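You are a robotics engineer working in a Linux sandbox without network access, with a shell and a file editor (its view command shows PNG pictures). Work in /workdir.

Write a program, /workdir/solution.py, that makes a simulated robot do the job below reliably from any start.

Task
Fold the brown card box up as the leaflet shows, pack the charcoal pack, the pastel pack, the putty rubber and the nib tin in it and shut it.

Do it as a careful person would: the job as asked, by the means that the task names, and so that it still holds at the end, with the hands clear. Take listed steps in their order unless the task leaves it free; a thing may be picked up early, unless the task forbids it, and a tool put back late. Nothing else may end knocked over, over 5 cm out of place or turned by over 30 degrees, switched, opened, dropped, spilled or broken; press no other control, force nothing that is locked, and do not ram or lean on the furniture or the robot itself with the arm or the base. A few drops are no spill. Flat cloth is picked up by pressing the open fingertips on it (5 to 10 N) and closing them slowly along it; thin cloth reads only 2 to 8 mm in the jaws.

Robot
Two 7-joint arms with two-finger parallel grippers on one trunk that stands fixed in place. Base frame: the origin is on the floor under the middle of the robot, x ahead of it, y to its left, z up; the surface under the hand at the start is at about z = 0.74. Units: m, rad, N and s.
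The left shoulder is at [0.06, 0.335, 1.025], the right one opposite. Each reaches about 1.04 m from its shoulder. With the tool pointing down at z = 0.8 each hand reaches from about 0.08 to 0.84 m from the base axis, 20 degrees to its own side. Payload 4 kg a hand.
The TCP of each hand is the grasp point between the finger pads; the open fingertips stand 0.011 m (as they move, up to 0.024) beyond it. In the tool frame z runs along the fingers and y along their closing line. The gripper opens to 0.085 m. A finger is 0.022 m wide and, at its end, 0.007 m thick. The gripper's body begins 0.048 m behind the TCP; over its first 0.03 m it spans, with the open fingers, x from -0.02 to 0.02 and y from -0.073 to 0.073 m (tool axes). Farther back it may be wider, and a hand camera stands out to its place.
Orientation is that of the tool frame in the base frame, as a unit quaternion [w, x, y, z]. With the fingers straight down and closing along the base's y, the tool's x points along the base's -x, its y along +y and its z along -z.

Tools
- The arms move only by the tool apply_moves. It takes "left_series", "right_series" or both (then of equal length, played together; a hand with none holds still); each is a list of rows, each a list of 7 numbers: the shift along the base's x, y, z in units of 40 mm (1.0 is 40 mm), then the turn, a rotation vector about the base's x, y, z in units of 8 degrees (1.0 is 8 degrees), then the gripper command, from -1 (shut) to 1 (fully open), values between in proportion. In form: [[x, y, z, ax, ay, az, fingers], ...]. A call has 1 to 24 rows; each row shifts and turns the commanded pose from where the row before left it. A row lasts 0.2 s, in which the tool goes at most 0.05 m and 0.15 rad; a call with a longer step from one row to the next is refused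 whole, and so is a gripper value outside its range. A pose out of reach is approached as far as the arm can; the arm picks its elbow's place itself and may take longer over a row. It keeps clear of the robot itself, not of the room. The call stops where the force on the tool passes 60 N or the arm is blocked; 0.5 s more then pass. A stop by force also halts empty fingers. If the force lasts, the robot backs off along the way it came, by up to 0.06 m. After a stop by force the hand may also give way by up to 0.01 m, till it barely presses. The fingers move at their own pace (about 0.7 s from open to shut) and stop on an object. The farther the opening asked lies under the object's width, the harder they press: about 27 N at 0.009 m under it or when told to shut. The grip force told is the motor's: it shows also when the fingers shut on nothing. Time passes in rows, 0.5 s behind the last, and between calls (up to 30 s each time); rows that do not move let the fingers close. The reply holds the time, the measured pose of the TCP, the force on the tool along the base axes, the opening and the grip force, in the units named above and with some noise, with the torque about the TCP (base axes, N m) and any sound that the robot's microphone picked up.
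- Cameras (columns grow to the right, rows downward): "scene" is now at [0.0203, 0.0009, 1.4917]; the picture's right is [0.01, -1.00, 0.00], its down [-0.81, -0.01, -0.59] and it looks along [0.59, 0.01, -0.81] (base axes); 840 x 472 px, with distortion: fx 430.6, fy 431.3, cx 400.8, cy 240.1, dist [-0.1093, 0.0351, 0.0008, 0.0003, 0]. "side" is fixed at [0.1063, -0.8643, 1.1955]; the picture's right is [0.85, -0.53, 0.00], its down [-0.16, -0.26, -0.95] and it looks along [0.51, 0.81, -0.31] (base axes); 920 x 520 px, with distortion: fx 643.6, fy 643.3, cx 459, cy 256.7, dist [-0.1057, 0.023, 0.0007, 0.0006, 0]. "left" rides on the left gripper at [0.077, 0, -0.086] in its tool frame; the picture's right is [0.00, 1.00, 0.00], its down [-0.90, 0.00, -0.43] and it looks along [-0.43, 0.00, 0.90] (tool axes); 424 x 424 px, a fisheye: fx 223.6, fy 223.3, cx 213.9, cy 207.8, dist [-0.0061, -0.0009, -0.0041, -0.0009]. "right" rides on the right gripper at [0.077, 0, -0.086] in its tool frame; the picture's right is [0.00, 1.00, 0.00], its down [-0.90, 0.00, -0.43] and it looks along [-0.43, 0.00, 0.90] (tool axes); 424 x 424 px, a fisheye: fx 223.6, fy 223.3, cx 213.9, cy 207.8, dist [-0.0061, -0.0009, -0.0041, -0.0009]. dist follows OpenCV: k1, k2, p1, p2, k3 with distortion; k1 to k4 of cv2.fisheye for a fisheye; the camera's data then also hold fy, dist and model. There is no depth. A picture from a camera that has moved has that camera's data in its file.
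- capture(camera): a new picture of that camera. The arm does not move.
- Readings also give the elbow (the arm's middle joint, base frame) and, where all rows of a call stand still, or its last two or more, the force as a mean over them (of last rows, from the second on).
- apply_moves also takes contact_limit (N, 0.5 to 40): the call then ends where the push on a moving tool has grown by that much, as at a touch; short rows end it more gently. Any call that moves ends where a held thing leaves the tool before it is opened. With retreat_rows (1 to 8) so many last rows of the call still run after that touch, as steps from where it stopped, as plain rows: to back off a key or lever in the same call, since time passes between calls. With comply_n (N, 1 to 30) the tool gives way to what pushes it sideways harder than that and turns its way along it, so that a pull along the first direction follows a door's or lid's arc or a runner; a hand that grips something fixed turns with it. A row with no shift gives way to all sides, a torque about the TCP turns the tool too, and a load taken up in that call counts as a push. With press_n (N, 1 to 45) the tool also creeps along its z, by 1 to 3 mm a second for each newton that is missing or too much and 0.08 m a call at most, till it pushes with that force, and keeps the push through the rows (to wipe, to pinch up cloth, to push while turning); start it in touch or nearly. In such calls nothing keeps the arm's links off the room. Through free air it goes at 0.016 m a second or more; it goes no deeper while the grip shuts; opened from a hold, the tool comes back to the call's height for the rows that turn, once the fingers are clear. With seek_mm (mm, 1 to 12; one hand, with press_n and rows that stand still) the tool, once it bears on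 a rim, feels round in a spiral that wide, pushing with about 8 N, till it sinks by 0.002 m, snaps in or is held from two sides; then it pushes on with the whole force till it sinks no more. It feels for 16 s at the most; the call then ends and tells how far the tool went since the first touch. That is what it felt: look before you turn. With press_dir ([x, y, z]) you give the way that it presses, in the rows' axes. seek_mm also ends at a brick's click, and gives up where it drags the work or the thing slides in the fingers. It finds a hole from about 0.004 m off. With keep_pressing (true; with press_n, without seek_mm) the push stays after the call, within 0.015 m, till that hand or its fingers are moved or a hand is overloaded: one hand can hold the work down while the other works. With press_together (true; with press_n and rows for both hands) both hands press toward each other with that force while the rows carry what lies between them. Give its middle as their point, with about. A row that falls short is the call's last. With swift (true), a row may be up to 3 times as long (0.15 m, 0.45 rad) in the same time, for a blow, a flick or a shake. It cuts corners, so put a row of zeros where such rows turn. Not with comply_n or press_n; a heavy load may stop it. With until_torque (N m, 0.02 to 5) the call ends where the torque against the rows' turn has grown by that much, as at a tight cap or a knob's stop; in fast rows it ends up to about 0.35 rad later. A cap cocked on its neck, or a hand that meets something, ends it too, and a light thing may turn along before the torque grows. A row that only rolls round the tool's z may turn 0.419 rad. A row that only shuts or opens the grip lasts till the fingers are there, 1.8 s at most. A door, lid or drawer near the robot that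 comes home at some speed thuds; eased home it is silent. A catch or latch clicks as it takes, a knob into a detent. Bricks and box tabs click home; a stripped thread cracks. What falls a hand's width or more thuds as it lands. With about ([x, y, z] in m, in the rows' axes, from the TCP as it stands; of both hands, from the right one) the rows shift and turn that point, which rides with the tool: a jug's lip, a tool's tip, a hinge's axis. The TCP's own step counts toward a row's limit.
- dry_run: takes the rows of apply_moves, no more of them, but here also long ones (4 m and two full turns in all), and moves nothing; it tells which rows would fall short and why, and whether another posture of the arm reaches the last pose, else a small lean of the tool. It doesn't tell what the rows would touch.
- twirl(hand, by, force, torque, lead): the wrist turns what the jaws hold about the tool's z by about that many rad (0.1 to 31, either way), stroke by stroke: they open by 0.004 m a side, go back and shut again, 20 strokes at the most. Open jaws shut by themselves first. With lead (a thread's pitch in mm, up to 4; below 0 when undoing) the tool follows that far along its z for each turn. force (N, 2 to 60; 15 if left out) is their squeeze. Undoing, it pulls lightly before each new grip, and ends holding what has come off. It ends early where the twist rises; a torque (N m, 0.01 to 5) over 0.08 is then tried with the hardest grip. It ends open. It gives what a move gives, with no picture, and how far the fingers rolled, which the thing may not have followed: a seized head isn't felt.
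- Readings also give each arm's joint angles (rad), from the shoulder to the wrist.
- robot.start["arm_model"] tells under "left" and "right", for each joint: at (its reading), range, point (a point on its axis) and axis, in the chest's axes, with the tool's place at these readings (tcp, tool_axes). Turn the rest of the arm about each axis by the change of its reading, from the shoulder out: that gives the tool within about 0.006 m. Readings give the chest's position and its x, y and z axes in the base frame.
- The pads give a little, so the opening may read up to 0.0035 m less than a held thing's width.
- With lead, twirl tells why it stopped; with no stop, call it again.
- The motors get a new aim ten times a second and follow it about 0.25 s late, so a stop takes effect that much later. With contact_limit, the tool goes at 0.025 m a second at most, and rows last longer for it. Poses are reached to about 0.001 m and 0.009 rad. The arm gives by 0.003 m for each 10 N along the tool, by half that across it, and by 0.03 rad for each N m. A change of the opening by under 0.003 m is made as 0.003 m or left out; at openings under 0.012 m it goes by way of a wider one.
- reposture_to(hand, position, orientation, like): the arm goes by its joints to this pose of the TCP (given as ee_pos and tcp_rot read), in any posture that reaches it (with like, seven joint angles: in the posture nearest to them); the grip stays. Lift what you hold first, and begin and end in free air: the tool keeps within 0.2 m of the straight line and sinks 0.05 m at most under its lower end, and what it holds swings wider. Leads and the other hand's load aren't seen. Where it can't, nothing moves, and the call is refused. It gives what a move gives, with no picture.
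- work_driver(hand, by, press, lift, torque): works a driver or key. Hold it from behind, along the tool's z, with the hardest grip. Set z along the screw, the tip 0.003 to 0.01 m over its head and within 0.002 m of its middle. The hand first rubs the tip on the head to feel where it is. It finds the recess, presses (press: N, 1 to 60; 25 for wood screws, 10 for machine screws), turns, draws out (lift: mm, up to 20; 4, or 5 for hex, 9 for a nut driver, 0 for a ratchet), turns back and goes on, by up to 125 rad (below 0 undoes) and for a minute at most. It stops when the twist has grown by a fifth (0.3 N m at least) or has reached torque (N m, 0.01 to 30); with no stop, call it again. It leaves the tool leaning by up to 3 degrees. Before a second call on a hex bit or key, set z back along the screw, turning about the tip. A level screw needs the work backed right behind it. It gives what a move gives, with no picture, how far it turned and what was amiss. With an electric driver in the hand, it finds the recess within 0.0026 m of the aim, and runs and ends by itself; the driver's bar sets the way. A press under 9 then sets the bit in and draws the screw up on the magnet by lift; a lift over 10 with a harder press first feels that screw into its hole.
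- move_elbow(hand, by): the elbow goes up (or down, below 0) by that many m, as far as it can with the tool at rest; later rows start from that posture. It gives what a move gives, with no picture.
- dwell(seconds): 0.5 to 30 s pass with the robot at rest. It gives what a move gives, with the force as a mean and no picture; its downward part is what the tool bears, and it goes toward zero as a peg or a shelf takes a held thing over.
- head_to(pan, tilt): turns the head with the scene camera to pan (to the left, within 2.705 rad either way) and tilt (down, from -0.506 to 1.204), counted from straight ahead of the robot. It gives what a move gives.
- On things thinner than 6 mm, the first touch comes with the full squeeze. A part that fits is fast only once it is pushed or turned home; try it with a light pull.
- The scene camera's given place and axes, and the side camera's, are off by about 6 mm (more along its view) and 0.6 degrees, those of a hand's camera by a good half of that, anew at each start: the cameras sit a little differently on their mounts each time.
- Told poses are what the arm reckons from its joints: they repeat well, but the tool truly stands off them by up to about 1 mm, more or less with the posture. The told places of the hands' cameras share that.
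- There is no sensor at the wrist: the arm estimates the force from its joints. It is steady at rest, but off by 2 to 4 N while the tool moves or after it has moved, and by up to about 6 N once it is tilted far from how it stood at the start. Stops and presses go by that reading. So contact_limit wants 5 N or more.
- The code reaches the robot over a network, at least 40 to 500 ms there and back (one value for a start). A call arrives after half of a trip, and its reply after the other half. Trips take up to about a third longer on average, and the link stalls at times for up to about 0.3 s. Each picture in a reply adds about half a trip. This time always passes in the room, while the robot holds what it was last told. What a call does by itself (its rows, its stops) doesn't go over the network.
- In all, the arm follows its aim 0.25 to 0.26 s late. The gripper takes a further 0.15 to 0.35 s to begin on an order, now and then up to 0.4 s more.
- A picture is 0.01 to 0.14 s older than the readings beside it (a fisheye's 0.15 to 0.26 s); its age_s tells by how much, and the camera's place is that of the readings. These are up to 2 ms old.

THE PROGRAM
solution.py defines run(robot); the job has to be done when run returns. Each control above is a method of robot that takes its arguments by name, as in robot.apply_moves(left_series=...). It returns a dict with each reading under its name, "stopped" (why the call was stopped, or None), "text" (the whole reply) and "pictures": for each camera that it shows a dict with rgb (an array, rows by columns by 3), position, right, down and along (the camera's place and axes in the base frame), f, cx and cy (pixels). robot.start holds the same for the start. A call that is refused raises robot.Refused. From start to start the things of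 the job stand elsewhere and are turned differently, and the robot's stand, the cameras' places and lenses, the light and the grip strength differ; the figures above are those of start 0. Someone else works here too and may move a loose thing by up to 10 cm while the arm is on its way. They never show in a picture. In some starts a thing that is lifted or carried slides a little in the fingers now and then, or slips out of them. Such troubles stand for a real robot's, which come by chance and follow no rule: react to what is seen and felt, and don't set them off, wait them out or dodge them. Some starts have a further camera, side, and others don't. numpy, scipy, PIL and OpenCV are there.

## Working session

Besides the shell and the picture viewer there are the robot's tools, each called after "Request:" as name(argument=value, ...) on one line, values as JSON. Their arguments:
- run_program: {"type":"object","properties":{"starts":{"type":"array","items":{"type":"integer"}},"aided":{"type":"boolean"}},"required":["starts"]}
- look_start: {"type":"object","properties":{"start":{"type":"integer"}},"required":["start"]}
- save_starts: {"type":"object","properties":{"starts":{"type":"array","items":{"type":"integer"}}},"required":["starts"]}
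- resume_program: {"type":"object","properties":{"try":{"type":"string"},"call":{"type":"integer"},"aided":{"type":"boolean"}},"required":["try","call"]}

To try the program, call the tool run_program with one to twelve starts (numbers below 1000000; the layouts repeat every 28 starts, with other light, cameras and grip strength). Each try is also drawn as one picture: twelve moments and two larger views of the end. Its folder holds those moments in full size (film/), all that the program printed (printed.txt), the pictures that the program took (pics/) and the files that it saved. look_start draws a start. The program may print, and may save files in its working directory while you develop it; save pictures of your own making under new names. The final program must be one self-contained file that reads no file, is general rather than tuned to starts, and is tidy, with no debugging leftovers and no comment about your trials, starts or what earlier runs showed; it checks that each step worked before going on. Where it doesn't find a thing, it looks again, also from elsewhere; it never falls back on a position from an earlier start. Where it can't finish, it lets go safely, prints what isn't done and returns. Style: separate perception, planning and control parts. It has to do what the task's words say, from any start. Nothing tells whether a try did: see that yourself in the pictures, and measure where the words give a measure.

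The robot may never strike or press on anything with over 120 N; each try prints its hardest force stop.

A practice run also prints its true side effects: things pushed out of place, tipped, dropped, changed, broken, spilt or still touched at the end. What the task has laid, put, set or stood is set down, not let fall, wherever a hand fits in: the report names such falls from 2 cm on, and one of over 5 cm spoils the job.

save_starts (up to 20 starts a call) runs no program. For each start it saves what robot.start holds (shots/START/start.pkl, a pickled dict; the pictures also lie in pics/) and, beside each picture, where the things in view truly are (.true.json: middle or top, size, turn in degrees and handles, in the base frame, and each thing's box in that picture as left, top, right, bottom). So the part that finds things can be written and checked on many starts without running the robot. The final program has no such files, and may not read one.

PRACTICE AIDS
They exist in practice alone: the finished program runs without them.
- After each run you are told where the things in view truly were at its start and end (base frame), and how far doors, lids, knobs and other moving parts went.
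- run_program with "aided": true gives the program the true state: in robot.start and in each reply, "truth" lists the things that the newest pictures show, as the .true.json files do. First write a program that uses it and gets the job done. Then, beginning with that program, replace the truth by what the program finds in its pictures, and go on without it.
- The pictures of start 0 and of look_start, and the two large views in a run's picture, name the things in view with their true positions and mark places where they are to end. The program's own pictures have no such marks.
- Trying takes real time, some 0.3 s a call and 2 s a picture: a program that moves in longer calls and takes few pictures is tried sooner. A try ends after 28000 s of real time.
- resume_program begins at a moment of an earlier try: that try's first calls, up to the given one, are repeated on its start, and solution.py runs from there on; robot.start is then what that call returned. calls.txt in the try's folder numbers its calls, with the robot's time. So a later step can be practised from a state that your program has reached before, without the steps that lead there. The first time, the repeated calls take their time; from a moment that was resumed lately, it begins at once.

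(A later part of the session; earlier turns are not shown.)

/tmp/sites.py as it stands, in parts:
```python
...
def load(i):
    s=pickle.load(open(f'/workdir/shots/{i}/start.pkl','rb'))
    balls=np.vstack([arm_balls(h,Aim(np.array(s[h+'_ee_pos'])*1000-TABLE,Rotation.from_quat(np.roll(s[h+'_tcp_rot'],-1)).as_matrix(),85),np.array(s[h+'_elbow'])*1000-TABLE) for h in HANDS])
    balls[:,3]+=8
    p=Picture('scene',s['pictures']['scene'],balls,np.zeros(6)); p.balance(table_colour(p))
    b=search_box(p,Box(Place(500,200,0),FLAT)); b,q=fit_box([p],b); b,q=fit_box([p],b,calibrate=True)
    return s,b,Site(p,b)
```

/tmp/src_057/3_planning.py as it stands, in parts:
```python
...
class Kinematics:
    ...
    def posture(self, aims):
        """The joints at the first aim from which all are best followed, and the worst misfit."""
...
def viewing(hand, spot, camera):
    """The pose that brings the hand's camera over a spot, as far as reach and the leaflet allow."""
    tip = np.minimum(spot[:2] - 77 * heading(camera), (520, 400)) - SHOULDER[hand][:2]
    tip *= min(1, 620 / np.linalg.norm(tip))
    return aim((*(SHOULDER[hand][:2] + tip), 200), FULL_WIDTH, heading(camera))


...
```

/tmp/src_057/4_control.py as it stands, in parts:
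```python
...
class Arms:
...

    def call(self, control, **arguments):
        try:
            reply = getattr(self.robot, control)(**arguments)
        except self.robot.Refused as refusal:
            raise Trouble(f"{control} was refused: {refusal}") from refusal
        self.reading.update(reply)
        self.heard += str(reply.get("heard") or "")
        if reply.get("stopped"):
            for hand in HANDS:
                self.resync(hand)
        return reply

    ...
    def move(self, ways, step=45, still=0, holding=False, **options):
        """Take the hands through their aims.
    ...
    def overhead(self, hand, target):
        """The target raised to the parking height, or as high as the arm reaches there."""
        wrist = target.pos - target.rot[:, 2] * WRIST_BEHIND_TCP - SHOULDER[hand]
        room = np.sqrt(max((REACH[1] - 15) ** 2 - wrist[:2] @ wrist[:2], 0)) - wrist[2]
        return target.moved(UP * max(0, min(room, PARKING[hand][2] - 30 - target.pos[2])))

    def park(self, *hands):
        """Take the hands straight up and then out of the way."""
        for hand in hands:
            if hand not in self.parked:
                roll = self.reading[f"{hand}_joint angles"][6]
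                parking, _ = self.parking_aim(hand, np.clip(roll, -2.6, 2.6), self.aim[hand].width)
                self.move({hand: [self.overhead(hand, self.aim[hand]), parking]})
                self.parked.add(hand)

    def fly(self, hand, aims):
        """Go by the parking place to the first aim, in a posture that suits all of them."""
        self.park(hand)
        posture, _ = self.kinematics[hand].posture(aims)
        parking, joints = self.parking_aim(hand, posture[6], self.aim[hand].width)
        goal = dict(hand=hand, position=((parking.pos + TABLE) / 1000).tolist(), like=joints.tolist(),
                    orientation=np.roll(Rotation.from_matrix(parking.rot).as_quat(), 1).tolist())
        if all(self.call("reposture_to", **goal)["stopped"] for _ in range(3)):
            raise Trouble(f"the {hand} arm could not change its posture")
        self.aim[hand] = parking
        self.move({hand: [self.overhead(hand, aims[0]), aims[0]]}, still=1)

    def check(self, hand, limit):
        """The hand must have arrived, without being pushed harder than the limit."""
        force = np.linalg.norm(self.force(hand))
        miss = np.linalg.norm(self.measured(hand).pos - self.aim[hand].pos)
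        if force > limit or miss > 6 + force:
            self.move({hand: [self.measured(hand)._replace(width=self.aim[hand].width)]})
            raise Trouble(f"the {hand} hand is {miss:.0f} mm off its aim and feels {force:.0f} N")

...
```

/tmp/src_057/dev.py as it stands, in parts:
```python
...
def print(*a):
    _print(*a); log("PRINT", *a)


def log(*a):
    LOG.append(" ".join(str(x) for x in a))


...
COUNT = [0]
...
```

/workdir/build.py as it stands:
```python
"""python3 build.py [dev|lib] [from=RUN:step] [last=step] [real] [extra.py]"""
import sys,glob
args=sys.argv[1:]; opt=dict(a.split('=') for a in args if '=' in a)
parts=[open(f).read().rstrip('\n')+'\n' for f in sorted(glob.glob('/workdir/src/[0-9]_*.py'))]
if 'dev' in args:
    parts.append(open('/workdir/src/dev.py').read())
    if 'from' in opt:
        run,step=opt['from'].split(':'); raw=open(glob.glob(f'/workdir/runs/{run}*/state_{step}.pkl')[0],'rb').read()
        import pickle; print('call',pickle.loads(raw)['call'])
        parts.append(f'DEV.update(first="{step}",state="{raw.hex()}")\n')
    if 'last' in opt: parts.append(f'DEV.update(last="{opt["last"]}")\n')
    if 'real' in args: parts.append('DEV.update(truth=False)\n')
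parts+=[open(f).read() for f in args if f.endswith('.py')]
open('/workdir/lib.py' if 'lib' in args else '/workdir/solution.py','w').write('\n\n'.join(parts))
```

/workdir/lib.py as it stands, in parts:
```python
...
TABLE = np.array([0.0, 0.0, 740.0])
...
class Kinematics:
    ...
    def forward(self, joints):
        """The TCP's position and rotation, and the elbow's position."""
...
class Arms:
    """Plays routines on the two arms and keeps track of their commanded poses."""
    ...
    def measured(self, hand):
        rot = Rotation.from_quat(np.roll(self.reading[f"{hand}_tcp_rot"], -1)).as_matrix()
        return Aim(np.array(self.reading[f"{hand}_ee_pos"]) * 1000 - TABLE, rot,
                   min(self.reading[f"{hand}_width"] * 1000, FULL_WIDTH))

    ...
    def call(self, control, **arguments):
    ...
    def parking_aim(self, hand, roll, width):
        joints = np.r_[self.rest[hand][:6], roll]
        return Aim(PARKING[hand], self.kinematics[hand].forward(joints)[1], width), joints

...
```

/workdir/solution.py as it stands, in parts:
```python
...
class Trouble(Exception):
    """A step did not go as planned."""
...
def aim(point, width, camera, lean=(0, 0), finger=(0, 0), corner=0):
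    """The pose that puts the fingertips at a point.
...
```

```bash
cd /workdir; cat src/dev.py; cat /tmp/r9.py
```

```text
# ---- practice overlay -------------------------------------------------------
import pickle, time
np.set_printoptions(suppress=True, precision=1, linewidth=200)
DEV = dict(truth=True, first=None, last=None, verbose=True)
TH, FRESH, LOG, SHOWN = {}, set(), [], {}
PRE = "brown card box "


_print = print


def print(*a):
    _print(*a); log("PRINT", *a)


def log(*a):
    LOG.append(" ".join(str(x) for x in a))


def short(n):
    return "LID" if n == "lid" else "".join(w[0] for w in n.split()).upper()


def true_box(prior=None):
    angles = dict(prior.angles if prior else FLAT)
    for n in angles:
        if PRE + n in TH:
            angles[n] = TH[PRE + n]["now"]
    b = TH["brown card box"]
    tipped = b["centre"][2] > 0.750 and angles["back wall"] > 5
    names = ["lid", "lid flap", "back wall"] + ([] if tipped else ["left side", "right side", "front wall"])
    box = Box(Place(0, 0, 0), angles, tipped)
    fr = box.frames()
    own = [fr[PANELS[n].parent] @ np.r_[PANELS[n].hinge, 1.4, 1] for n in names if PRE + n in FRESH]
    tab = [TH[PRE + n]["pivot"] for n in names if PRE + n in FRESH]
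    own.append(fr["floor"] @ np.r_[0, 0, 1.4, 1]); tab.append(b["centre"])
    own, tab = np.array(own)[:, :2], np.array(tab)[:, :2] * 1000
    if len(own) < 3:
        return box._replace(place=prior.place if prior else Place(*tab[-1], b["yaw"]))
    p, q = (own - own.mean(0)) @ (1, 1j), (tab - tab.mean(0)) @ (1, 1j)
    turn = np.sum(q * p.conj()); turn /= abs(turn)
    o = tab.mean(0) @ (1, 1j) - turn * (own.mean(0) @ (1, 1j))
    return box._replace(place=Place(o.real, o.imag, np.degrees(np.angle(turn))))


def changes():
    out = []
    for n in FLAT:
        if PRE + n in FRESH and abs(TH[PRE + n]["now"] - SHOWN.get(n, 0)) > 1.5:
            SHOWN[n] = TH[PRE + n]["now"]
            out.append(f"{short(n)}={SHOWN[n]:.0f}")
    return " ".join(out)


_call, _play = Arms.call, Arms.play
COUNT = [0]


def call(self, control, **a):
    r = _call(self, control, **a)
    COUNT[0] += 1
    if r.get("truth"):
        for t in r["truth"]:
            n = t["name"]
            if n in TH and "centre" in t and (n == "brown card box" or not n.startswith(PRE)):
                d = (np.array(t["centre"]) - TH[n]["centre"]) * 1000
                if np.linalg.norm(d) > 12 and not any(self.holds(h) and self.reading[h + "_grasp_force"] > 3 for h in HANDS):
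                    log("   MOVED", COUNT[0], control, n, d, round(wrap(t["yaw"] - TH[n]["yaw"])))
        TH.update({t["name"]: t for t in r["truth"]})
        m = self.measured("right")
        for t in r["truth"]:
            d = (np.array(t.get("centre", (0, 0, 0))) * 1000 - TABLE - m.pos) @ m.rot
            if t["name"] in GOODS and np.linalg.norm(d) < 40 and control != "reposture_to":
                log("      held", COUNT[0], round(self.reading["clock"], 1), t["name"][:4], d, t["foot_top_z"], round(self.reading["right_grasp_force"]))
        FRESH.clear(); FRESH.update(t["name"] for t in r["truth"])
    if r.get("stopped") or r.get("heard"):
        log("   !", COUNT[0], r.get("stopped") or "", r.get("heard") or "")
    return r


def play(self, stroke, later=()):
    try:
        _play(self, stroke, later)
    finally:
        pl = JOB[0].box.place
        log("  ", COUNT[0], "fly" if stroke.fly else "press" if stroke.press else "", *[
            f"{h[0]} {pl.to_own(m.pos + m.rot[:, 2] * finger_length(m.width))} w{m.width:.0f} F{self.force(h) @ pl.rotation()}"
            for h in HANDS if h in stroke.ways or np.linalg.norm(self.force(h)) > 6 and h not in self.pressing for m in [self.measured(h)]], changes(),
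            np.array(self.reading[next(iter(stroke.ways)) + "_joint angles"]) if stroke.fly else "")


Arms.call, Arms.play = call, play
_Eyes, JOB = Eyes, []


class Eyes(_Eyes):
    taken = []
    records = []

    def picture(self, camera):
        p = super().picture(camera)
        self.taken.append(dict(camera=camera, call=COUNT[0], balls=p.robot_balls, mount=p.mount, grey=self.greys[camera],
                               shot={**p.shot, "rgb": cv2.imencode(".png", p.shot["rgb"])[1]},
                               truth=true_box(JOB[0].box)[:] if TH else None, things={n: TH[n] for n in (*GOODS, "goods board") if n in TH}))
        if TH:
            self.taken[-1]["truth"] = (tuple(self.taken[-1]["truth"][0]), *self.taken[-1]["truth"][1:])
        return p

    def note(self, kind, prior, got, **more):
        self.records.append(dict(kind=kind, pictures=list(self.taken), prior=prior and (tuple(prior.place), prior.angles, prior.tipped), **more))
        shots = [t["truth"] for t in self.taken if t["camera"] == "scene"]
        self.taken.clear()
        if got is None:
            return None
        if not TH:
            log(kind, COUNT[0], np.array(got.place), {short(n): round(got.angles[n]) for n in more.get("hinges", ())})
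            return got
        t = Box(Place(*shots[-1][0]), *shots[-1][1:])
        log(kind, COUNT[0], np.array(t.place), "tipped" * t.tipped, "WRONGTIP" * (t.tipped != got.tipped), "err", np.array(got.place) - t.place,
            {short(n): (round(t.angles[n]), round(got.angles[n])) for n in more.get("hinges", ())}, changes())
        return t if DEV["truth"] else got

    def survey(self):
        box, site = super().survey()
        log("mounts", *self.mounts.values())
        return self.note("survey", None, box), site

    def look(self, box, hinges):
        try:
            got, site = super().look(box, hinges)
        except Trouble:
            self.note("look", box, box, hinges=hinges)
            raise
        got = self.note("look", box, got, hinges=hinges)
        if DEV["truth"]:
            site = Site(self.scene, got)
        return got, site

    def overview(self):
        self.scene = super().overview()
        return self.scene

    def glance(self, hand, box):
        try:
            got = super().glance(hand, box)
        except Trouble:
            self.note("glance", box, box)
            raise
        return self.note("glance", box, got)

    def versus(self, good, place):
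        name = [n for n in GOODS if GOODS[n] == good][0]
        t = TH.get(name)
        return name, np.array(place), t and (np.array(place[:2]) - np.array(t["centre"][:2]) * 1000, round(wrap(place.yaw - t["yaw"], 180)), t["foot_top_z"])

    def examine(self, good, site, spot):
        self.taken.clear()
        score, lie = super().examine(good, site, spot)
        name = [n for n in GOODS if GOODS[n] == good][0]
        log("examine", COUNT[0], spot, round(score, 2), *self.versus(good, lie.place), np.array(lie[1:5]), "tilt", round(np.degrees(np.arccos(lie.normal[2]))), TH.get(name, {}).get("tilt"))
        self.note("fallen", JOB[0].box, None, name=name, spot=spot)
        return score, lie

    def find(self, good, *a):
        try:
            lie = super().find(good, *a)
            log("find", COUNT[0], len(self.taken), *(self.versus(good, lie.place) if lie else ["NONE"]))
            return lie
        finally:
            self.note("find", JOB[0].box, None, good=tuple(good))

    def below_hand(self, goods, site, middle):
        seen = super().below_hand(goods, site, middle)
        for good, place in seen.items():
            log("below", *self.versus(good, place))
        self.note("below", JOB[0].box, None, middle=tuple(middle))
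        return seen


_feel = Arms.feel


def feel(self, hand, target, **a):
    z = _feel(self, hand, target, **a)
    log("   feel", COUNT[0], round(z, 1), self.force(hand))
    return z


Arms.feel = feel
_lifting, _best_rest = lifting, best_rest


def lifting(g, lie):
    log("   grasp", np.array(g.place), np.array(g[1:]))
    return _lifting(g, lie)


def best_rest(*a):
    g = _best_rest(*a)
    log("   rest", np.array(g.place), np.array(g[1:]))
    return g


_achieve = Job.achieve


def achieve(self, goal, *a):
    log("==", goal, COUNT[0], round(self.arms.reading.get("clock", 0)))
    return _achieve(self, goal, *a)


Job.achieve = achieve


def run(robot):
    TH.update({t["name"]: t for t in robot.start.get("truth") or []}); FRESH.update(TH)
    job = Job(robot); JOB.append(job)
    t0 = time.time()
    try:
        if DEV["first"]:
            state = pickle.loads(bytes.fromhex(DEV["state"]))
            job.eyes.mounts, job.eyes.greys = state["mounts"], state["greys"]
            job.box = Box(Place(*state["box"][0]), *state["box"][1:])
            job.station = state.get("station") and Place(*state["station"])
            for h in HANDS:
                job.arms.aim[h] = job.arms.aim[h]._replace(width=state["widths"][h])
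            job.look()
        else:
            job.box, job.site = job.eyes.survey()
        steps = [s for _, s in job.steps()[1:]]
        names = [s.__name__ for s in steps]
        for step in steps[names.index(DEV["first"] or names[0]):names.index(DEV["last"] or names[-1]) + 1]:
            log("#", step.__name__, COUNT[0])
            pickle.dump(dict(call=COUNT[0], mounts=job.eyes.mounts, greys=job.eyes.greys, station=job.station and tuple(job.station), box=(tuple(job.box.place), *job.box[1:]),
                             widths={h: job.arms.aim[h].width for h in HANDS}), open(f"state_{step.__name__}.pkl", "wb"))
            step()
        print("DONE", COUNT[0], round(time.time() - t0))
    except Trouble as trouble:
        print(f"Not done: {trouble}.")
    finally:
        try:
            job.arms.let_go()
        finally:
            open("log.txt", "w").write("\n".join(LOG) + "\n")
            pickle.dump(Eyes.records, open("records.pkl", "wb"))
# ---- resume helper
_look0 = Job.look
FIRST = [True]
def look(self, *h):
    if FIRST[0]:
        FIRST[0] = False
        self.box = self.box._replace(place=Place(453.3, 158.9, 0), tipped=False)
        self.upset.add(GOODS["charcoal pack"]); self.last_spots[GOODS["charcoal pack"]] = (497, 106)
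    return _look0(self, *h)
Job.look = look
_mr = Job.make_room
def make_room(self, *a):
    self.station = Place(453, 159, 0)
Job.make_room = make_room
```

```bash
cd /workdir; cat > /tmp/p1.py <<'EOF'
np.set_printoptions(suppress=True, precision=2, linewidth=200)
def run(robot):
    arms = Arms(robot)
    def show(tag):
        print(tag, np.array(arms.reading["left_joint angles"]), np.array(arms.reading["left_elbow"]), arms.measured("left").pos, round(arms.reading["clock"]))
    show("start")
    print("right", np.array(arms.reading["right_joint angles"]))
    print("rest", arms.rest["left"], arms.kinematics["left"].forward(arms.rest["left"])[2])
    print("range", arms.kinematics["left"].low, arms.kinematics["left"].high)
    def rep(roll, like=True):
        parking, joints = arms.parking_aim("left", roll, 40)
        goal = dict(hand="left", position=((parking.pos + TABLE) / 1000).tolist(),
                    orientation=np.roll(Rotation.from_matrix(parking.rot).as_quat(), 1).tolist())
        if like: goal["like"] = joints.tolist()
        try:
            r = arms.call("reposture_to", **goal); print(roll, like, r["stopped"]); show("after")
            return True
        except Trouble as t:
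            print(roll, like, t)
    for roll in (2.1, 0, -2.1):
        if rep(roll): return
    for k in range(3):
        r = arms.call("move_elbow", hand="left", by=0.2); print(r["text"][:200]); show("elbow")
        if rep(2.1): return
EOF
python3 build.py /tmp/p1.py
```

```text
(no output)
```

Request:
resume_program(try="057_start166", call=131)

```text
start 166: the program ran to its end; ended at 377 s after 1 calls; force stops 0; side effects: none; picture: runs/058_start166/film.png
truly, at the start (base frame, m): brown card box middle [0.541, 0.206, 0.741], turned -62.0 degrees; charcoal pack middle [0.406, -0.234, 0.757], turned -171.0 degrees; brown card box inside top [0.542, 0.206, 0.743], turned -62.0 degrees; pastel pack middle [0.4, -0.164, 0.757], turned -174.0 degrees; putty rubber middle [0.393, -0.094, 0.756], turned -176.0 degrees; nib tin middle [0.387, -0.025, 0.757], turned -175.0 degrees; brown card box left side middle [0.488, 0.308, 0.741], turned to 0.0 degrees (shut 90.0, open 0.0); brown card box left front ear middle [0.397, 0.26, 0.741], turned to -0.0 degrees (shut 90.0, open 0.0); brown card box front wall middle [0.452, 0.159, 0.741], turned to -0.0 degrees (shut 90.0, open 0.0); goods board middle [0.396, -0.126, 0.744], turned -175.0 degrees; brown card box wall top middle [0.428, 0.147, 0.741], turned to -0.0 degrees (shut 90.0, open 0.0); brown card box left back ear middle [0.576, 0.354, 0.741], turned to 0.0 degrees (shut 90.0, open 0.0); brown card box inner wall middle [0.405, 0.135, 0.741], turned to 0.0 degrees (shut 90.0, open 0.0); brown card box back wall middle [0.63, 0.252, 0.741], turned to -0.0 degrees (shut 90.0, open 0.0); brown card box right side middle [0.594, 0.104, 0.741], turned to 0.0 degrees (shut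 90.0, open 0.0); brown card box right front ear middle [0.503, 0.056, 0.741], turned to -0.0 degrees (shut 90.0, open 0.0)
truly, at the end (base frame, m): brown card box middle [0.454, 0.239, 0.742], turned -100.0 degrees; charcoal pack middle [0.406, -0.234, 0.757], turned -171.0 degrees; brown card box inside top [0.456, 0.239, 0.743], turned -100.0 degrees; pastel pack middle [0.4, -0.164, 0.757], turned -174.0 degrees; putty rubber middle [0.393, -0.094, 0.756], turned -176.0 degrees; nib tin middle [0.387, -0.025, 0.757], turned -175.0 degrees; brown card box left front ear middle [0.395, 0.313, 0.766], turned to 94.4 degrees (shut 90.0, open 0.0); brown card box left side middle [0.47, 0.33, 0.765], turned to 87.2 degrees (shut 90.0, open 0.0); brown card box left back ear middle [0.536, 0.292, 0.766], turned to 93.2 degrees (shut 90.0, open 0.0); brown card box front wall middle [0.355, 0.256, 0.741], turned to 0.0 degrees (shut 90.0, open 0.0); brown card box wall top middle [0.329, 0.26, 0.742], turned to 0.0 degrees (shut 90.0, open 0.0); brown card box inner wall middle [0.303, 0.264, 0.742], turned to 0.0 degrees (shut 90.0, open 0.0); goods board middle [0.396, -0.126, 0.744], turned -175.0 degrees; brown card box right front ear middle [0.337, 0.159, 0.765], turned to -10.5 degrees (shut 90.0, open 0.0); brown card box back wall middle [0.553, 0.222, 0.742], turned to -0.0 degrees (shut 90.0, open 0.0); brown card box right side middle [0.439, 0.147, 0.765], turned to 85.6 degrees (shut 90.0, open 0.0)
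truly, parts that move: brown card box left side turns from 90 (shut) to 0 (open) degrees: 0 at the start, 0 to 146.6 on the way, 87.2 at the end; brown card box left front ear turns from 90 (shut) to 0 (open) degrees: -0 at the start, -27.9 to 158.6 on the way, 94.4 at the end; brown card box front wall turns from 90 (shut) to 0 (open) degrees: -0 at the start, -0 to -0 on the way, 0 at the end; brown card box wall top turns from 90 (shut) to 0 (open) degrees: -0 at the start, -0 to -0 on the way, 0 at the end; brown card box left back ear turns from 90 (shut) to 0 (open) degrees: 0 at the start, -27.9 to 157.3 on the way, 93.2 at the end; brown card box inner wall turns from 90 (shut) to 0 (open) degrees: 0 at the start, 0 to 0 on the way, 0 at the end; brown card box back wall turns from 90 (shut) to 0 (open) degrees: -0 at the start, -0.2 to 0.1 on the way, -0 at the end; brown card box right side turns from 90 (shut) to 0 (open) degrees: 0 at the start, 0 to 145.2 on the way, 85.6 at the end
start [ 0.22  0.16  0.53  1.89 -0.09  1.12 -1.74] [0.13 0.32 1.44] [399.2 410.6 251.5] 365
right [-1.03  0.43 -1.35  1.91  0.45  1.18 -0.25]
rest [-1.22  0.64 -1.56  1.84  0.66  1.34  2.63] [134.47 564.37 626.28]
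range [-3.05 -2.2  -3.05  0.03 -3.05 -0.4  -3.05] [3.05 2.2  3.05 2.53 3.05 2.04 3.05]
2.1 True None
after [-1.22  0.64 -1.56  1.84  0.66  1.34  2.1 ] [0.13 0.56 1.37] [400.3 409.8 249.9] 377
```

```bash
cd /workdir; grep -n "def viewing" -A14 src/3_planning.py; cat > /tmp/p1.py <<'EOF'
np.set_printoptions(suppress=True, precision=2, linewidth=200)
def run(robot):
    arms = Arms(robot)
    def show(tag):
        print(tag, np.array(arms.reading["left_joint angles"]), np.array(arms.reading["left_elbow"]), arms.measured("left").pos, round(arms.reading["clock"]))
    show("start")
    def rep(roll, like=True):
        parking, joints = arms.parking_aim("left", roll, 40)
        goal = dict(hand="left", position=((parking.pos + TABLE) / 1000).tolist(),
                    orientation=np.roll(Rotation.from_matrix(parking.rot).as_quat(), 1).tolist())
        if like: goal["like"] = joints.tolist()
        try:
            r = arms.call("reposture_to", **goal); print(roll, like, r["stopped"]); show("after")
            return True
        except Trouble as t:
            print(roll, like, t)
    post, cost = arms.kinematics["left"].posture([viewing("left", np.array([454., 239, 0]), 180)])
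    print(post, cost)
    for d in (0, 0, 0.01, -0.01, -0.03, 0.03, -0.06, 0.06, -0.1, 0.1):
        if rep(post[6] + d): return
EOF
python3 build.py /tmp/p1.py
```

```text
568:def viewing(hand, spot, camera):
569-    """The pose that brings the hand's camera over a spot, as far as reach and the leaflet allow."""
570-    tip = np.minimum(spot[:2] - 77 * heading(camera), (520, 400)) - SHOULDER[hand][:2]
571-    tip *= min(1, 620 / np.linalg.norm(tip))
572-    return aim((*(SHOULDER[hand][:2] + tip), 200), FULL_WIDTH, heading(camera))
573-
574-
575-def best_place(site, box, routine, usual, turns=(0,)):
576-    """The place near the usual one that leaves the routine the most room."""
577-    work = Work(box, routine)
578-    places = [Place(usual.x + dx, usual.y + dy, usual.yaw + turn) for turn in turns
579-              for dx in range(-60, 91, 10) for dy in range(-90, 71, 10)]
580-
581-    def merit(place):
582-        detour = np.hypot(place.x - usual.x, place.y - usual.y) + 2 * abs(place.yaw - usual.yaw)
```

Request:
resume_program(try="057_start166", call=131)

```text
start 166: the program ran to its end; ended at 378 s after 1 calls; force stops 0; side effects: none; picture: runs/059_start166/film.png
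truly, at the start (base frame, m): brown card box middle [0.541, 0.206, 0.741], turned -62.0 degrees; charcoal pack middle [0.406, -0.234, 0.757], turned -171.0 degrees; brown card box inside top [0.542, 0.206, 0.743], turned -62.0 degrees; pastel pack middle [0.4, -0.164, 0.757], turned -174.0 degrees; putty rubber middle [0.393, -0.094, 0.756], turned -176.0 degrees; nib tin middle [0.387, -0.025, 0.757], turned -175.0 degrees; brown card box left side middle [0.488, 0.308, 0.741], turned to 0.0 degrees (shut 90.0, open 0.0); brown card box left front ear middle [0.397, 0.26, 0.741], turned to -0.0 degrees (shut 90.0, open 0.0); brown card box front wall middle [0.452, 0.159, 0.741], turned to -0.0 degrees (shut 90.0, open 0.0); goods board middle [0.396, -0.126, 0.744], turned -175.0 degrees; brown card box wall top middle [0.428, 0.147, 0.741], turned to -0.0 degrees (shut 90.0, open 0.0); brown card box left back ear middle [0.576, 0.354, 0.741], turned to 0.0 degrees (shut 90.0, open 0.0); brown card box inner wall middle [0.405, 0.135, 0.741], turned to 0.0 degrees (shut 90.0, open 0.0); brown card box back wall middle [0.63, 0.252, 0.741], turned to -0.0 degrees (shut 90.0, open 0.0); brown card box right side middle [0.594, 0.104, 0.741], turned to 0.0 degrees (shut 90.0, open 0.0); brown card box right front ear middle [0.503, 0.056, 0.741], turned to -0.0 degrees (shut 90.0, open 0.0)
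truly, at the end (base frame, m): brown card box middle [0.454, 0.239, 0.742], turned -100.0 degrees; charcoal pack middle [0.406, -0.234, 0.757], turned -171.0 degrees; brown card box inside top [0.456, 0.239, 0.743], turned -100.0 degrees; pastel pack middle [0.4, -0.164, 0.757], turned -174.0 degrees; putty rubber middle [0.393, -0.094, 0.756], turned -176.0 degrees; nib tin middle [0.387, -0.025, 0.757], turned -175.0 degrees; brown card box left front ear middle [0.395, 0.313, 0.766], turned to 94.4 degrees (shut 90.0, open 0.0); brown card box left side middle [0.47, 0.33, 0.765], turned to 87.2 degrees (shut 90.0, open 0.0); brown card box left back ear middle [0.536, 0.292, 0.766], turned to 93.2 degrees (shut 90.0, open 0.0); brown card box front wall middle [0.355, 0.256, 0.741], turned to 0.0 degrees (shut 90.0, open 0.0); brown card box wall top middle [0.329, 0.26, 0.742], turned to 0.0 degrees (shut 90.0, open 0.0); brown card box inner wall middle [0.303, 0.264, 0.742], turned to 0.0 degrees (shut 90.0, open 0.0); goods board middle [0.396, -0.126, 0.744], turned -175.0 degrees; brown card box right front ear middle [0.337, 0.159, 0.765], turned to -10.5 degrees (shut 90.0, open 0.0); brown card box back wall middle [0.553, 0.222, 0.742], turned to -0.0 degrees (shut 90.0, open 0.0); brown card box right side middle [0.439, 0.147, 0.765], turned to 85.6 degrees (shut 90.0, open 0.0)
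truly, parts that move: brown card box left side turns from 90 (shut) to 0 (open) degrees: 0 at the start, 0 to 87.2 on the way, 87.2 at the end; brown card box left front ear turns from 90 (shut) to 0 (open) degrees: -0 at the start, -0 to 94.4 on the way, 94.4 at the end; brown card box front wall turns from 90 (shut) to 0 (open) degrees: -0 at the start, -0 to -0 on the way, 0 at the end; brown card box wall top turns from 90 (shut) to 0 (open) degrees: -0 at the start, -0 to -0 on the way, 0 at the end; brown card box left back ear turns from 90 (shut) to 0 (open) degrees: 0 at the start, 0 to 93.2 on the way, 93.2 at the end; brown card box inner wall turns from 90 (shut) to 0 (open) degrees: 0 at the start, 0 to 0 on the way, 0 at the end; brown card box back wall turns from 90 (shut) to 0 (open) degrees: -0 at the start, -0 to -0 on the way, -0 at the end; brown card box right side turns from 90 (shut) to 0 (open) degrees: 0 at the start, 0 to 85.6 on the way, 85.6 at the end
start [ 0.22  0.16  0.53  1.89 -0.09  1.12 -1.74] [0.13 0.32 1.44] [399.2 410.6 251.5] 365
[-0.47  0.78 -1.22  1.55  0.75  1.34  2.31] 1.329457655931513e-28
2.306655024168946 True None
after [-1.21  0.65 -1.56  1.84  0.66  1.35  2.3 ] [0.14 0.57 1.36] [400.1 410.  250.3] 378
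```

Request:
save_starts(starts=[166])

```text
shots/166: start.pkl, pics/000_scene.true.json, pics/000_right.true.json, pics/000_left.true.json, pics/000_side.true.json
```

```bash
cd /workdir; cp old/solution_057.py lib.py; python3 - <<'EOF'
import pickle, numpy as np
import lib
from lib import *
np.set_printoptions(suppress=True, precision=3, linewidth=200)
import glob
for f in sorted(glob.glob('shots/*/start.pkl'), key=lambda f:int(f.split('/')[1])):
    s=pickle.load(open(f,'rb'))
    class R: start=s
    a=Arms(R)
    p,c=a.kinematics['left'].posture([viewing("left", np.array([454., 239, 0]), 180)])
    print(f.split('/')[1], a.rest['left'], a.rest['right'], round(p[6],3))
EOF
```

```text
0 [-1.216  0.639 -1.557  1.844  0.659  1.345  2.631] [-1.072  0.462 -1.438  1.896  0.489  1.222  2.611] 2.307
1 [-1.214  0.639 -1.555  1.844  0.659  1.343  2.631] [-1.073  0.462 -1.437  1.897  0.49   1.22   2.611] 2.306
2 [-1.214  0.638 -1.556  1.844  0.658  1.344  2.631] [-1.074  0.462 -1.439  1.897  0.49   1.222  2.611] 2.307
3 [-1.214  0.638 -1.556  1.844  0.658  1.344  2.631] [-1.074  0.462 -1.439  1.896  0.49   1.222  2.611] 2.307
4 [-1.214  0.638 -1.555  1.845  0.658  1.343  2.631] [-1.074  0.462 -1.438  1.897  0.49   1.221  2.611] 2.307
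5 [-1.216  0.638 -1.557  1.845  0.659  1.344  2.631] [-1.074  0.461 -1.439  1.897  0.489  1.221  2.611] 2.306
6 [-1.215  0.639 -1.556  1.844  0.659  1.344  2.631] [-1.073  0.462 -1.438  1.897  0.489  1.221  2.611] 2.307
7 [-1.215  0.638 -1.556  1.844  0.658  1.344  2.631] [-1.075  0.462 -1.439  1.897  0.489  1.221  2.611] 2.307
8 [-1.216  0.639 -1.557  1.844  0.659  1.344  2.631] [-1.072  0.462 -1.437  1.896  0.489  1.221  2.611] 2.307
9 [-1.214  0.639 -1.556  1.845  0.659  1.343  2.631] [-1.073  0.462 -1.438  1.897  0.489  1.221  2.611] 2.307
10 [-1.215  0.639 -1.557  1.843  0.659  1.345  2.631] [-1.074  0.462 -1.439  1.896  0.49   1.222  2.611] 2.307
11 [-1.215  0.639 -1.556  1.844  0.659  1.344  2.631] [-1.074  0.462 -1.439  1.897  0.49   1.222  2.611] 2.307
12 [-1.214  0.639 -1.556  1.844  0.659  1.344  2.631] [-1.073  0.462 -1.438  1.896  0.489  1.222  2.611] 2.306
13 [-1.214  0.638 -1.555  1.844  0.659  1.344  2.631] [-1.074  0.462 -1.439  1.897  0.49   1.222  2.611] 2.307
14 [-1.215  0.639 -1.556  1.845  0.659  1.344  2.631] [-1.073  0.462 -1.438  1.896  0.489  1.221  2.611] 2.307
15 [-1.215  0.638 -1.555  1.845  0.658  1.343  2.631] [-1.075  0.462 -1.439  1.898  0.49   1.221  2.611] 2.306
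16 [-1.215  0.638 -1.556  1.844  0.658  1.344  2.631] [-1.074  0.462 -1.439  1.897  0.49   1.222  2.611] 2.307
17 [-1.216  0.639 -1.557  1.844  0.659  1.344  2.631] [-1.072  0.461 -1.438  1.896  0.489  1.222  2.611] 2.306
18 [-1.214  0.638 -1.555  1.843  0.658  1.344  2.631] [-1.073  0.463 -1.438  1.896  0.49   1.222  2.611] 2.307
19 [-1.215  0.638 -1.556  1.844  0.658  1.344  2.631] [-1.074  0.462 -1.439  1.897  0.49   1.222  2.611] 2.306
20 [-1.214  0.638 -1.556  1.844  0.659  1.344  2.631] [-1.074  0.462 -1.439  1.897  0.489  1.222  2.611] 2.307
21 [-1.215  0.638 -1.557  1.844  0.658  1.344  2.631] [-1.073  0.462 -1.439  1.896  0.49   1.222  2.611] 2.307
22 [-1.214  0.638 -1.555  1.843  0.658  1.344  2.631] [-1.074  0.463 -1.438  1.896  0.49   1.222  2.611] 2.307
23 [-1.215  0.639 -1.556  1.843  0.659  1.344  2.631] [-1.071  0.462 -1.437  1.895  0.49   1.222  2.611] 2.307
24 [-1.217  0.639 -1.558  1.845  0.658  1.345  2.631] [-1.073  0.461 -1.439  1.896  0.489  1.222  2.611] 2.307
25 [-1.214  0.638 -1.556  1.844  0.658  1.344  2.631] [-1.074  0.462 -1.439  1.896  0.49   1.222  2.611] 2.307
26 [-1.214  0.638 -1.556  1.844  0.658  1.343  2.631] [-1.074  0.462 -1.439  1.896  0.49   1.222  2.611] 2.307
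27 [-1.214  0.638 -1.556  1.844  0.658  1.343  2.631] [-1.074  0.462 -1.439  1.897  0.49   1.221  2.611] 2.307
166 [-1.216  0.639 -1.557  1.844  0.659  1.345  2.631] [-1.074  0.461 -1.439  1.897  0.489  1.222  2.611] 2.307
```

```bash
cd /workdir; cat > /tmp/p1.py <<'EOF'
np.set_printoptions(suppress=True, precision=2, linewidth=200)
def run(robot):
    arms = Arms(robot)
    J = lambda: np.array(arms.reading["left_joint angles"])
    bad = dict(hand="left", position=list(arms.reading["left_ee_pos"]), orientation=list(arms.reading["left_tcp_rot"]), like=J().tolist())
    def go(tag, **goal):
        t = arms.reading["clock"]
        try:
            r = arms.call("reposture_to", **goal); print(tag, r["stopped"], J(), round(arms.reading["clock"] - t, 1))
            return True
        except Trouble as tr:
            print(tag, "REFUSED", tr)
    def rep(tag, roll):
        parking, joints = arms.parking_aim("left", roll, 40)
        return go(tag, hand="left", position=((parking.pos + TABLE) / 1000).tolist(), like=joints.tolist(),
                    orientation=np.roll(Rotation.from_matrix(parking.rot).as_quat(), 1).tolist())
    rng = np.random.default_rng(0)
    for k in range(14):
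        roll = 2.307 + rng.uniform(-0.03, 0.03) * (k > 0) + (0.3 if k > 9 else 0)
        if not rep(f"direct {roll:.3f}", roll):
            if not rep("  again", roll):
                rep("  elbow first", J()[6]); rep("  then roll", roll)
        if not go("      back", **bad):
            rep("      mid", bad["like"][6]); go("      back", **bad)
EOF
python3 build.py /tmp/p1.py
```

```text
(no output)
```

Request:
resume_program(try="057_start166", call=131)

```text
start 166: the program ran to its end; ended at 723 s after 28 calls; force stops 0; side effects: none; picture: runs/061_start166/film.png
truly, at the start (base frame, m): brown card box middle [0.541, 0.206, 0.741], turned -62.0 degrees; charcoal pack middle [0.406, -0.234, 0.757], turned -171.0 degrees; brown card box inside top [0.542, 0.206, 0.743], turned -62.0 degrees; pastel pack middle [0.4, -0.164, 0.757], turned -174.0 degrees; putty rubber middle [0.393, -0.094, 0.756], turned -176.0 degrees; nib tin middle [0.387, -0.025, 0.757], turned -175.0 degrees; brown card box left side middle [0.488, 0.308, 0.741], turned to 0.0 degrees (shut 90.0, open 0.0); brown card box left front ear middle [0.397, 0.26, 0.741], turned to -0.0 degrees (shut 90.0, open 0.0); brown card box front wall middle [0.452, 0.159, 0.741], turned to -0.0 degrees (shut 90.0, open 0.0); goods board middle [0.396, -0.126, 0.744], turned -175.0 degrees; brown card box wall top middle [0.428, 0.147, 0.741], turned to -0.0 degrees (shut 90.0, open 0.0); brown card box left back ear middle [0.576, 0.354, 0.741], turned to 0.0 degrees (shut 90.0, open 0.0); brown card box inner wall middle [0.405, 0.135, 0.741], turned to 0.0 degrees (shut 90.0, open 0.0); brown card box back wall middle [0.63, 0.252, 0.741], turned to -0.0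 degrees (shut 90.0, open 0.0); brown card box right side middle [0.594, 0.104, 0.741], turned to 0.0 degrees (shut 90.0, open 0.0); brown card box right front ear middle [0.503, 0.056, 0.741], turned to -0.0 degrees (shut 90.0, open 0.0)
truly, at the end (base frame, m): brown card box middle [0.454, 0.239, 0.742], turned -100.0 degrees; charcoal pack middle [0.406, -0.234, 0.757], turned -171.0 degrees; brown card box inside top [0.456, 0.239, 0.743], turned -100.0 degrees; pastel pack middle [0.4, -0.164, 0.757], turned -174.0 degrees; putty rubber middle [0.393, -0.094, 0.756], turned -176.0 degrees; nib tin middle [0.387, -0.025, 0.757], turned -175.0 degrees; brown card box left front ear middle [0.395, 0.313, 0.766], turned to 94.4 degrees (shut 90.0, open 0.0); brown card box left side middle [0.47, 0.33, 0.765], turned to 87.2 degrees (shut 90.0, open 0.0); brown card box left back ear middle [0.536, 0.292, 0.766], turned to 93.2 degrees (shut 90.0, open 0.0); brown card box front wall middle [0.355, 0.256, 0.741], turned to 0.0 degrees (shut 90.0, open 0.0); brown card box wall top middle [0.329, 0.26, 0.742], turned to 0.0 degrees (shut 90.0, open 0.0); brown card box inner wall middle [0.303, 0.264, 0.742], turned to 0.0 degrees (shut 90.0, open 0.0); goods board middle [0.396, -0.126, 0.744], turned -175.0 degrees; brown card box right front ear middle [0.337, 0.159, 0.765], turned to -10.5 degrees (shut 90.0, open 0.0); brown card box back wall middle [0.553, 0.222, 0.742], turned to -0.0 degrees (shut 90.0, open 0.0); brown card box right side middle [0.439, 0.147, 0.765], turned to 85.6 degrees (shut 90.0, open 0.0)
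truly, parts that move: brown card box left side turns from 90 (shut) to 0 (open) degrees: 0 at the start, 0 to 87.2 on the way, 87.2 at the end; brown card box left front ear turns from 90 (shut) to 0 (open) degrees: -0 at the start, -0 to 94.4 on the way, 94.4 at the end; brown card box front wall turns from 90 (shut) to 0 (open) degrees: -0 at the start, -0 to -0 on the way, 0 at the end; brown card box wall top turns from 90 (shut) to 0 (open) degrees: -0 at the start, -0 to -0 on the way, 0 at the end; brown card box left back ear turns from 90 (shut) to 0 (open) degrees: 0 at the start, 0 to 93.2 on the way, 93.2 at the end; brown card box inner wall turns from 90 (shut) to 0 (open) degrees: 0 at the start, 0 to 0 on the way, 0 at the end; brown card box back wall turns from 90 (shut) to 0 (open) degrees: -0 at the start, -0 to -0 on the way, -0 at the end; brown card box right side turns from 90 (shut) to 0 (open) degrees: 0 at the start, 0 to 85.6 on the way, 85.6 at the end
direct 2.307 None [-1.21  0.64 -1.55  1.84  0.66  1.35  2.31] 12.7
      back None [ 0.2   0.17  0.52  1.88 -0.09  1.12 -1.74] 12.5
direct 2.293 None [-1.21  0.64 -1.56  1.84  0.66  1.35  2.29] 12.5
      back None [ 0.18  0.16  0.5   1.88 -0.09  1.12 -1.74] 13.0
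direct 2.279 None [-1.21  0.65 -1.56  1.84  0.66  1.35  2.27] 12.4
      back None [ 0.17  0.16  0.48  1.88 -0.09  1.12 -1.75] 12.5
direct 2.278 None [-1.21  0.64 -1.55  1.84  0.65  1.34  2.28] 12.5
      back None [ 0.2   0.17  0.52  1.88 -0.09  1.12 -1.74] 12.4
direct 2.326 None [-1.22  0.64 -1.56  1.85  0.66  1.34  2.32] 12.5
      back None [ 0.2   0.16  0.52  1.89 -0.1   1.12 -1.73] 12.6
direct 2.332 None [-1.22  0.64 -1.56  1.84  0.66  1.34  2.33] 12.5
      back None [ 0.18  0.16  0.5   1.89 -0.09  1.11 -1.74] 12.6
direct 2.313 None [-1.22  0.63 -1.55  1.85  0.66  1.34  2.31] 12.5
      back None [ 0.2   0.17  0.51  1.88 -0.09  1.12 -1.74] 12.5
direct 2.321 None [-1.21  0.64 -1.55  1.84  0.66  1.35  2.31] 12.5
      back None [ 0.17  0.16  0.48  1.88 -0.09  1.12 -1.75] 12.6
direct 2.310 None [-1.21  0.64 -1.56  1.84  0.66  1.35  2.3 ] 12.5
      back None [ 0.21  0.17  0.52  1.88 -0.1   1.12 -1.74] 12.5
direct 2.333 None [-1.21  0.64 -1.55  1.84  0.66  1.35  2.33] 12.6
      back None [ 0.2   0.17  0.52  1.88 -0.09  1.12 -1.74] 12.6
direct 2.626 None [-1.21  0.64 -1.56  1.84  0.67  1.35  2.62] 13.4
      back None [ 0.19  0.16  0.5   1.89 -0.09  1.11 -1.74] 13.5
direct 2.577 None [-1.21  0.65 -1.57  1.84  0.67  1.35  2.57] 13.2
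      back None [ 0.2   0.16  0.52  1.88 -0.09  1.12 -1.74] 13.3
direct 2.628 None [-1.21  0.64 -1.55  1.84  0.66  1.35  2.63] 13.4
      back None [ 0.2   0.16  0.51  1.88 -0.09  1.12 -1.74] 13.4
direct 2.579 None [-1.21  0.65 -1.56  1.84  0.66  1.35  2.57] 13.3
      back None [ 0.21  0.17  0.52  1.88 -0.09  1.12 -1.74] 13.3
```

```bash
cd /workdir; ls runs/057_start166/pics | tail -8; python3 - <<'EOF'
import pickle, numpy as np
from lib import *
np.set_printoptions(suppress=True, precision=3, linewidth=200)
s=pickle.load(open('shots/166/start.pkl','rb'))
class R: start=s
a=Arms(R)
out=set()
for y in np.arange(230,250,0.25):
    p,c=a.kinematics['left'].posture([viewing("left", np.array([454., y, 0]), 180)])
    out.add((round(p[6],2), round(c,3)))
print(sorted(out))
EOF
sed -n 1,131p runs/057_start166/calls.txt | grep -B1 reposture | grep -v '^--' | paste - - | awk '{print $4, $5-$2}' | tr '\n' ';'; cat runs/057_start166/pics/$(ls runs/057_start166/pics | tail -2 | head -1) | head -c 600
```

```text
126_right.json
126_right.png
132_scene.json
132_scene.png
133_left.json
133_left.png
162_scene.json
162_scene.png
[(np.float64(2.27), np.float64(0.0)), (np.float64(2.28), np.float64(0.0)), (np.float64(2.29), np.float64(0.0)), (np.float64(2.3), np.float64(0.0)), (np.float64(2.31), np.float64(0.0)), (np.float64(2.32), np.float64(0.0)), (np.float64(2.33), np.float64(0.0)), (np.float64(2.34), np.float64(0.0)), (np.float64(2.35), np.float64(0.0))]
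capture 0;apply_moves -10.6;apply_moves -16;apply_moves -22.8;apply_moves -29.3;apply_moves -38;capture -45.6;apply_moves -57.2;capture -82.5;apply_moves -94.5;capture -107.3;apply_moves -109.8;apply_moves -118;capture -151.2;apply_moves -154.8;apply_moves -168.1;{"position": [0.0193, 0.0113, 1.4914], "right": [0.1486, -0.9889, 0.0], "down": [-0.8039, -0.1208, -0.5824], "along": [0.5759, 0.0865, -0.8129], "f": 420.1, "cx": 400.8, "cy": 240.1, "fy": 420.8, "dist": [-0.1093, 0.0351, 0.0008, 0.0003, 0], "model": "radial", "age_s": 0.038}
```

```bash
cd /workdir; ls runs/061_start166/film runs/061_start166/pics | head -40; python3 - <<'EOF'
from PIL import Image
import glob
a=Image.open('runs/057_start166/pics/162_scene.png').convert('RGB')
fs=sorted(glob.glob('runs/061_start166/film/*.png'))
b=Image.open(fs[-1]).convert('RGB').resize(a.size)
im=Image.new('RGB',(a.width,a.height*2)); im.paste(a,(0,0)); im.paste(b,(0,a.height)); im.save('/tmp/cmp.png')
EOF
```

```text
runs/061_start166/film:
00_365s.png
01_365s.png
02_390s.png
03_441s.png
04_465s.png
05_491s.png
06_528s.png
07_566s.png
08_603s.png
09_683s.png
10_723s.png
11_723s.png

runs/061_start166/pics:
165_scene.json
165_scene.png
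```

View /tmp/cmp.png

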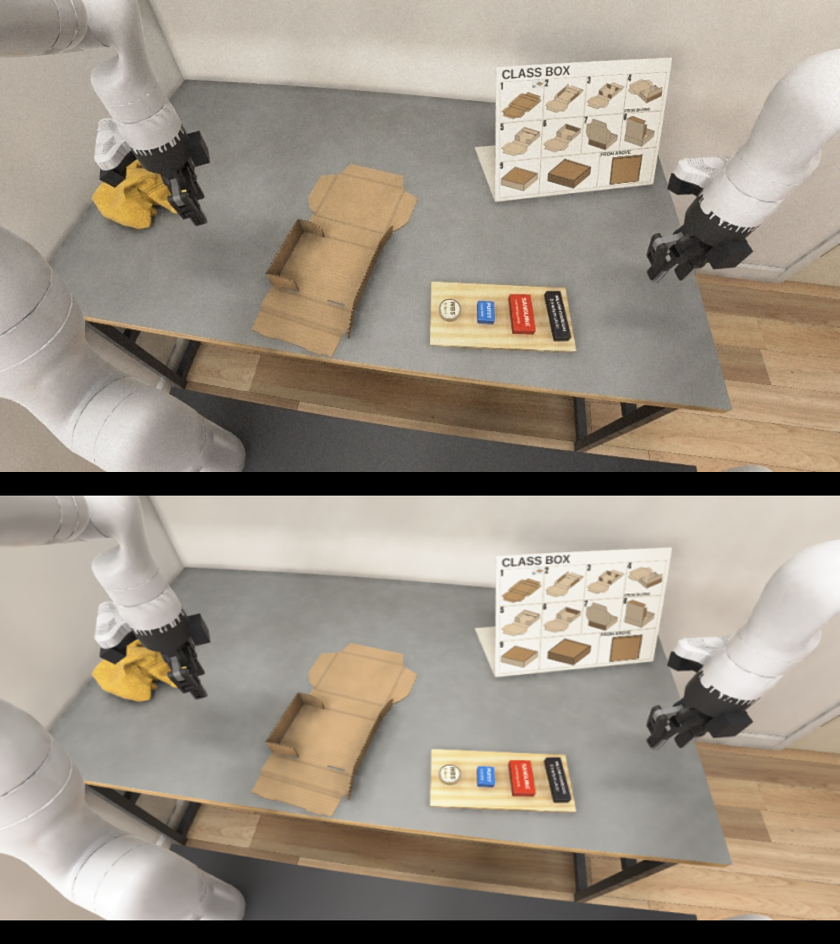

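```bash
cd /workdir; python3 - <<'EOF'
p='src/4_control.py'; s=open(p).read()
old=s[s.index('    def fly(self, hand, aims):'):s.index('    def check(self, hand, limit):')]
new='''    def reposture(self, hand, roll):
        """Bring the parked arm to its resting posture with that roll of the wrist; whether it got there."""
        parking, joints = self.parking_aim(hand, roll, self.aim[hand].width)
        goal = dict(hand=hand, position=((parking.pos + TABLE) / 1000).tolist(), like=joints.tolist(),
                    orientation=np.roll(Rotation.from_matrix(parking.rot).as_quat(), 1).tolist())
        try:
            arrived = not self.call("reposture_to", **goal)["stopped"]
        except Trouble:
            return False
        if arrived:
            self.aim[hand] = parking
        return arrived

    def prepare(self, hand, roll):
        """The same, in parts if it does not go at once; a part that fails too is turned by rows."""
        for _ in range(4):
            if self.reposture(hand, roll):
                return
            part = self.roll(hand) + (roll - self.roll(hand)) / 3
            if not self.reposture(hand, part):
                self.move({hand: [self.parking_aim(hand, part, self.aim[hand].width)[0]]})
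        raise Trouble(f"the {hand} arm could not change its posture")

    def fly(self, hand, aims):
        """Go by the parking place to the first aim, in a posture that suits all of them."""
        self.park(hand)
        posture, _ = self.kinematics[hand].posture(aims)
        self.prepare(hand, posture[6])
        self.move({hand: [self.overhead(hand, aims[0]), aims[0]]}, still=1)

'''
s=s.replace(old,new)
s=s.replace('''                roll = self.reading[f"{hand}_joint angles"][6]
                parking, _ = self.parking_aim(hand, np.clip(roll, -2.6, 2.6), self.aim[hand].width)
''','''                parking, _ = self.parking_aim(hand, np.clip(self.roll(hand), -2.6, 2.6), self.aim[hand].width)
''')
s=s.replace('''    def call(self, control, **arguments):
''','''    def roll(self, hand):
        return self.reading[f"{hand}_joint angles"][6]

    def call(self, control, **arguments):
''')
open(p,'w').write(s)
EOF
cat > /tmp/p2.py <<'EOF'
_c2 = Arms.call
def c2(self, control, **a):
    before = np.round(self.reading[a["hand"] + "_joint angles"], 2).tolist() if control == "reposture_to" else None
    try:
        r = _c2(self, control, **a)
    except Trouble as t:
        print("REFUSAL", COUNT[0], t, before, a)
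        raise
    if before:
        log("   rep", COUNT[0], a["hand"], before, round(a["like"][6], 3))
    return r
Arms.call = c2
EOF
python3 build.py dev real last=fold_ears /tmp/p2.py
```

```text
(no output)
```

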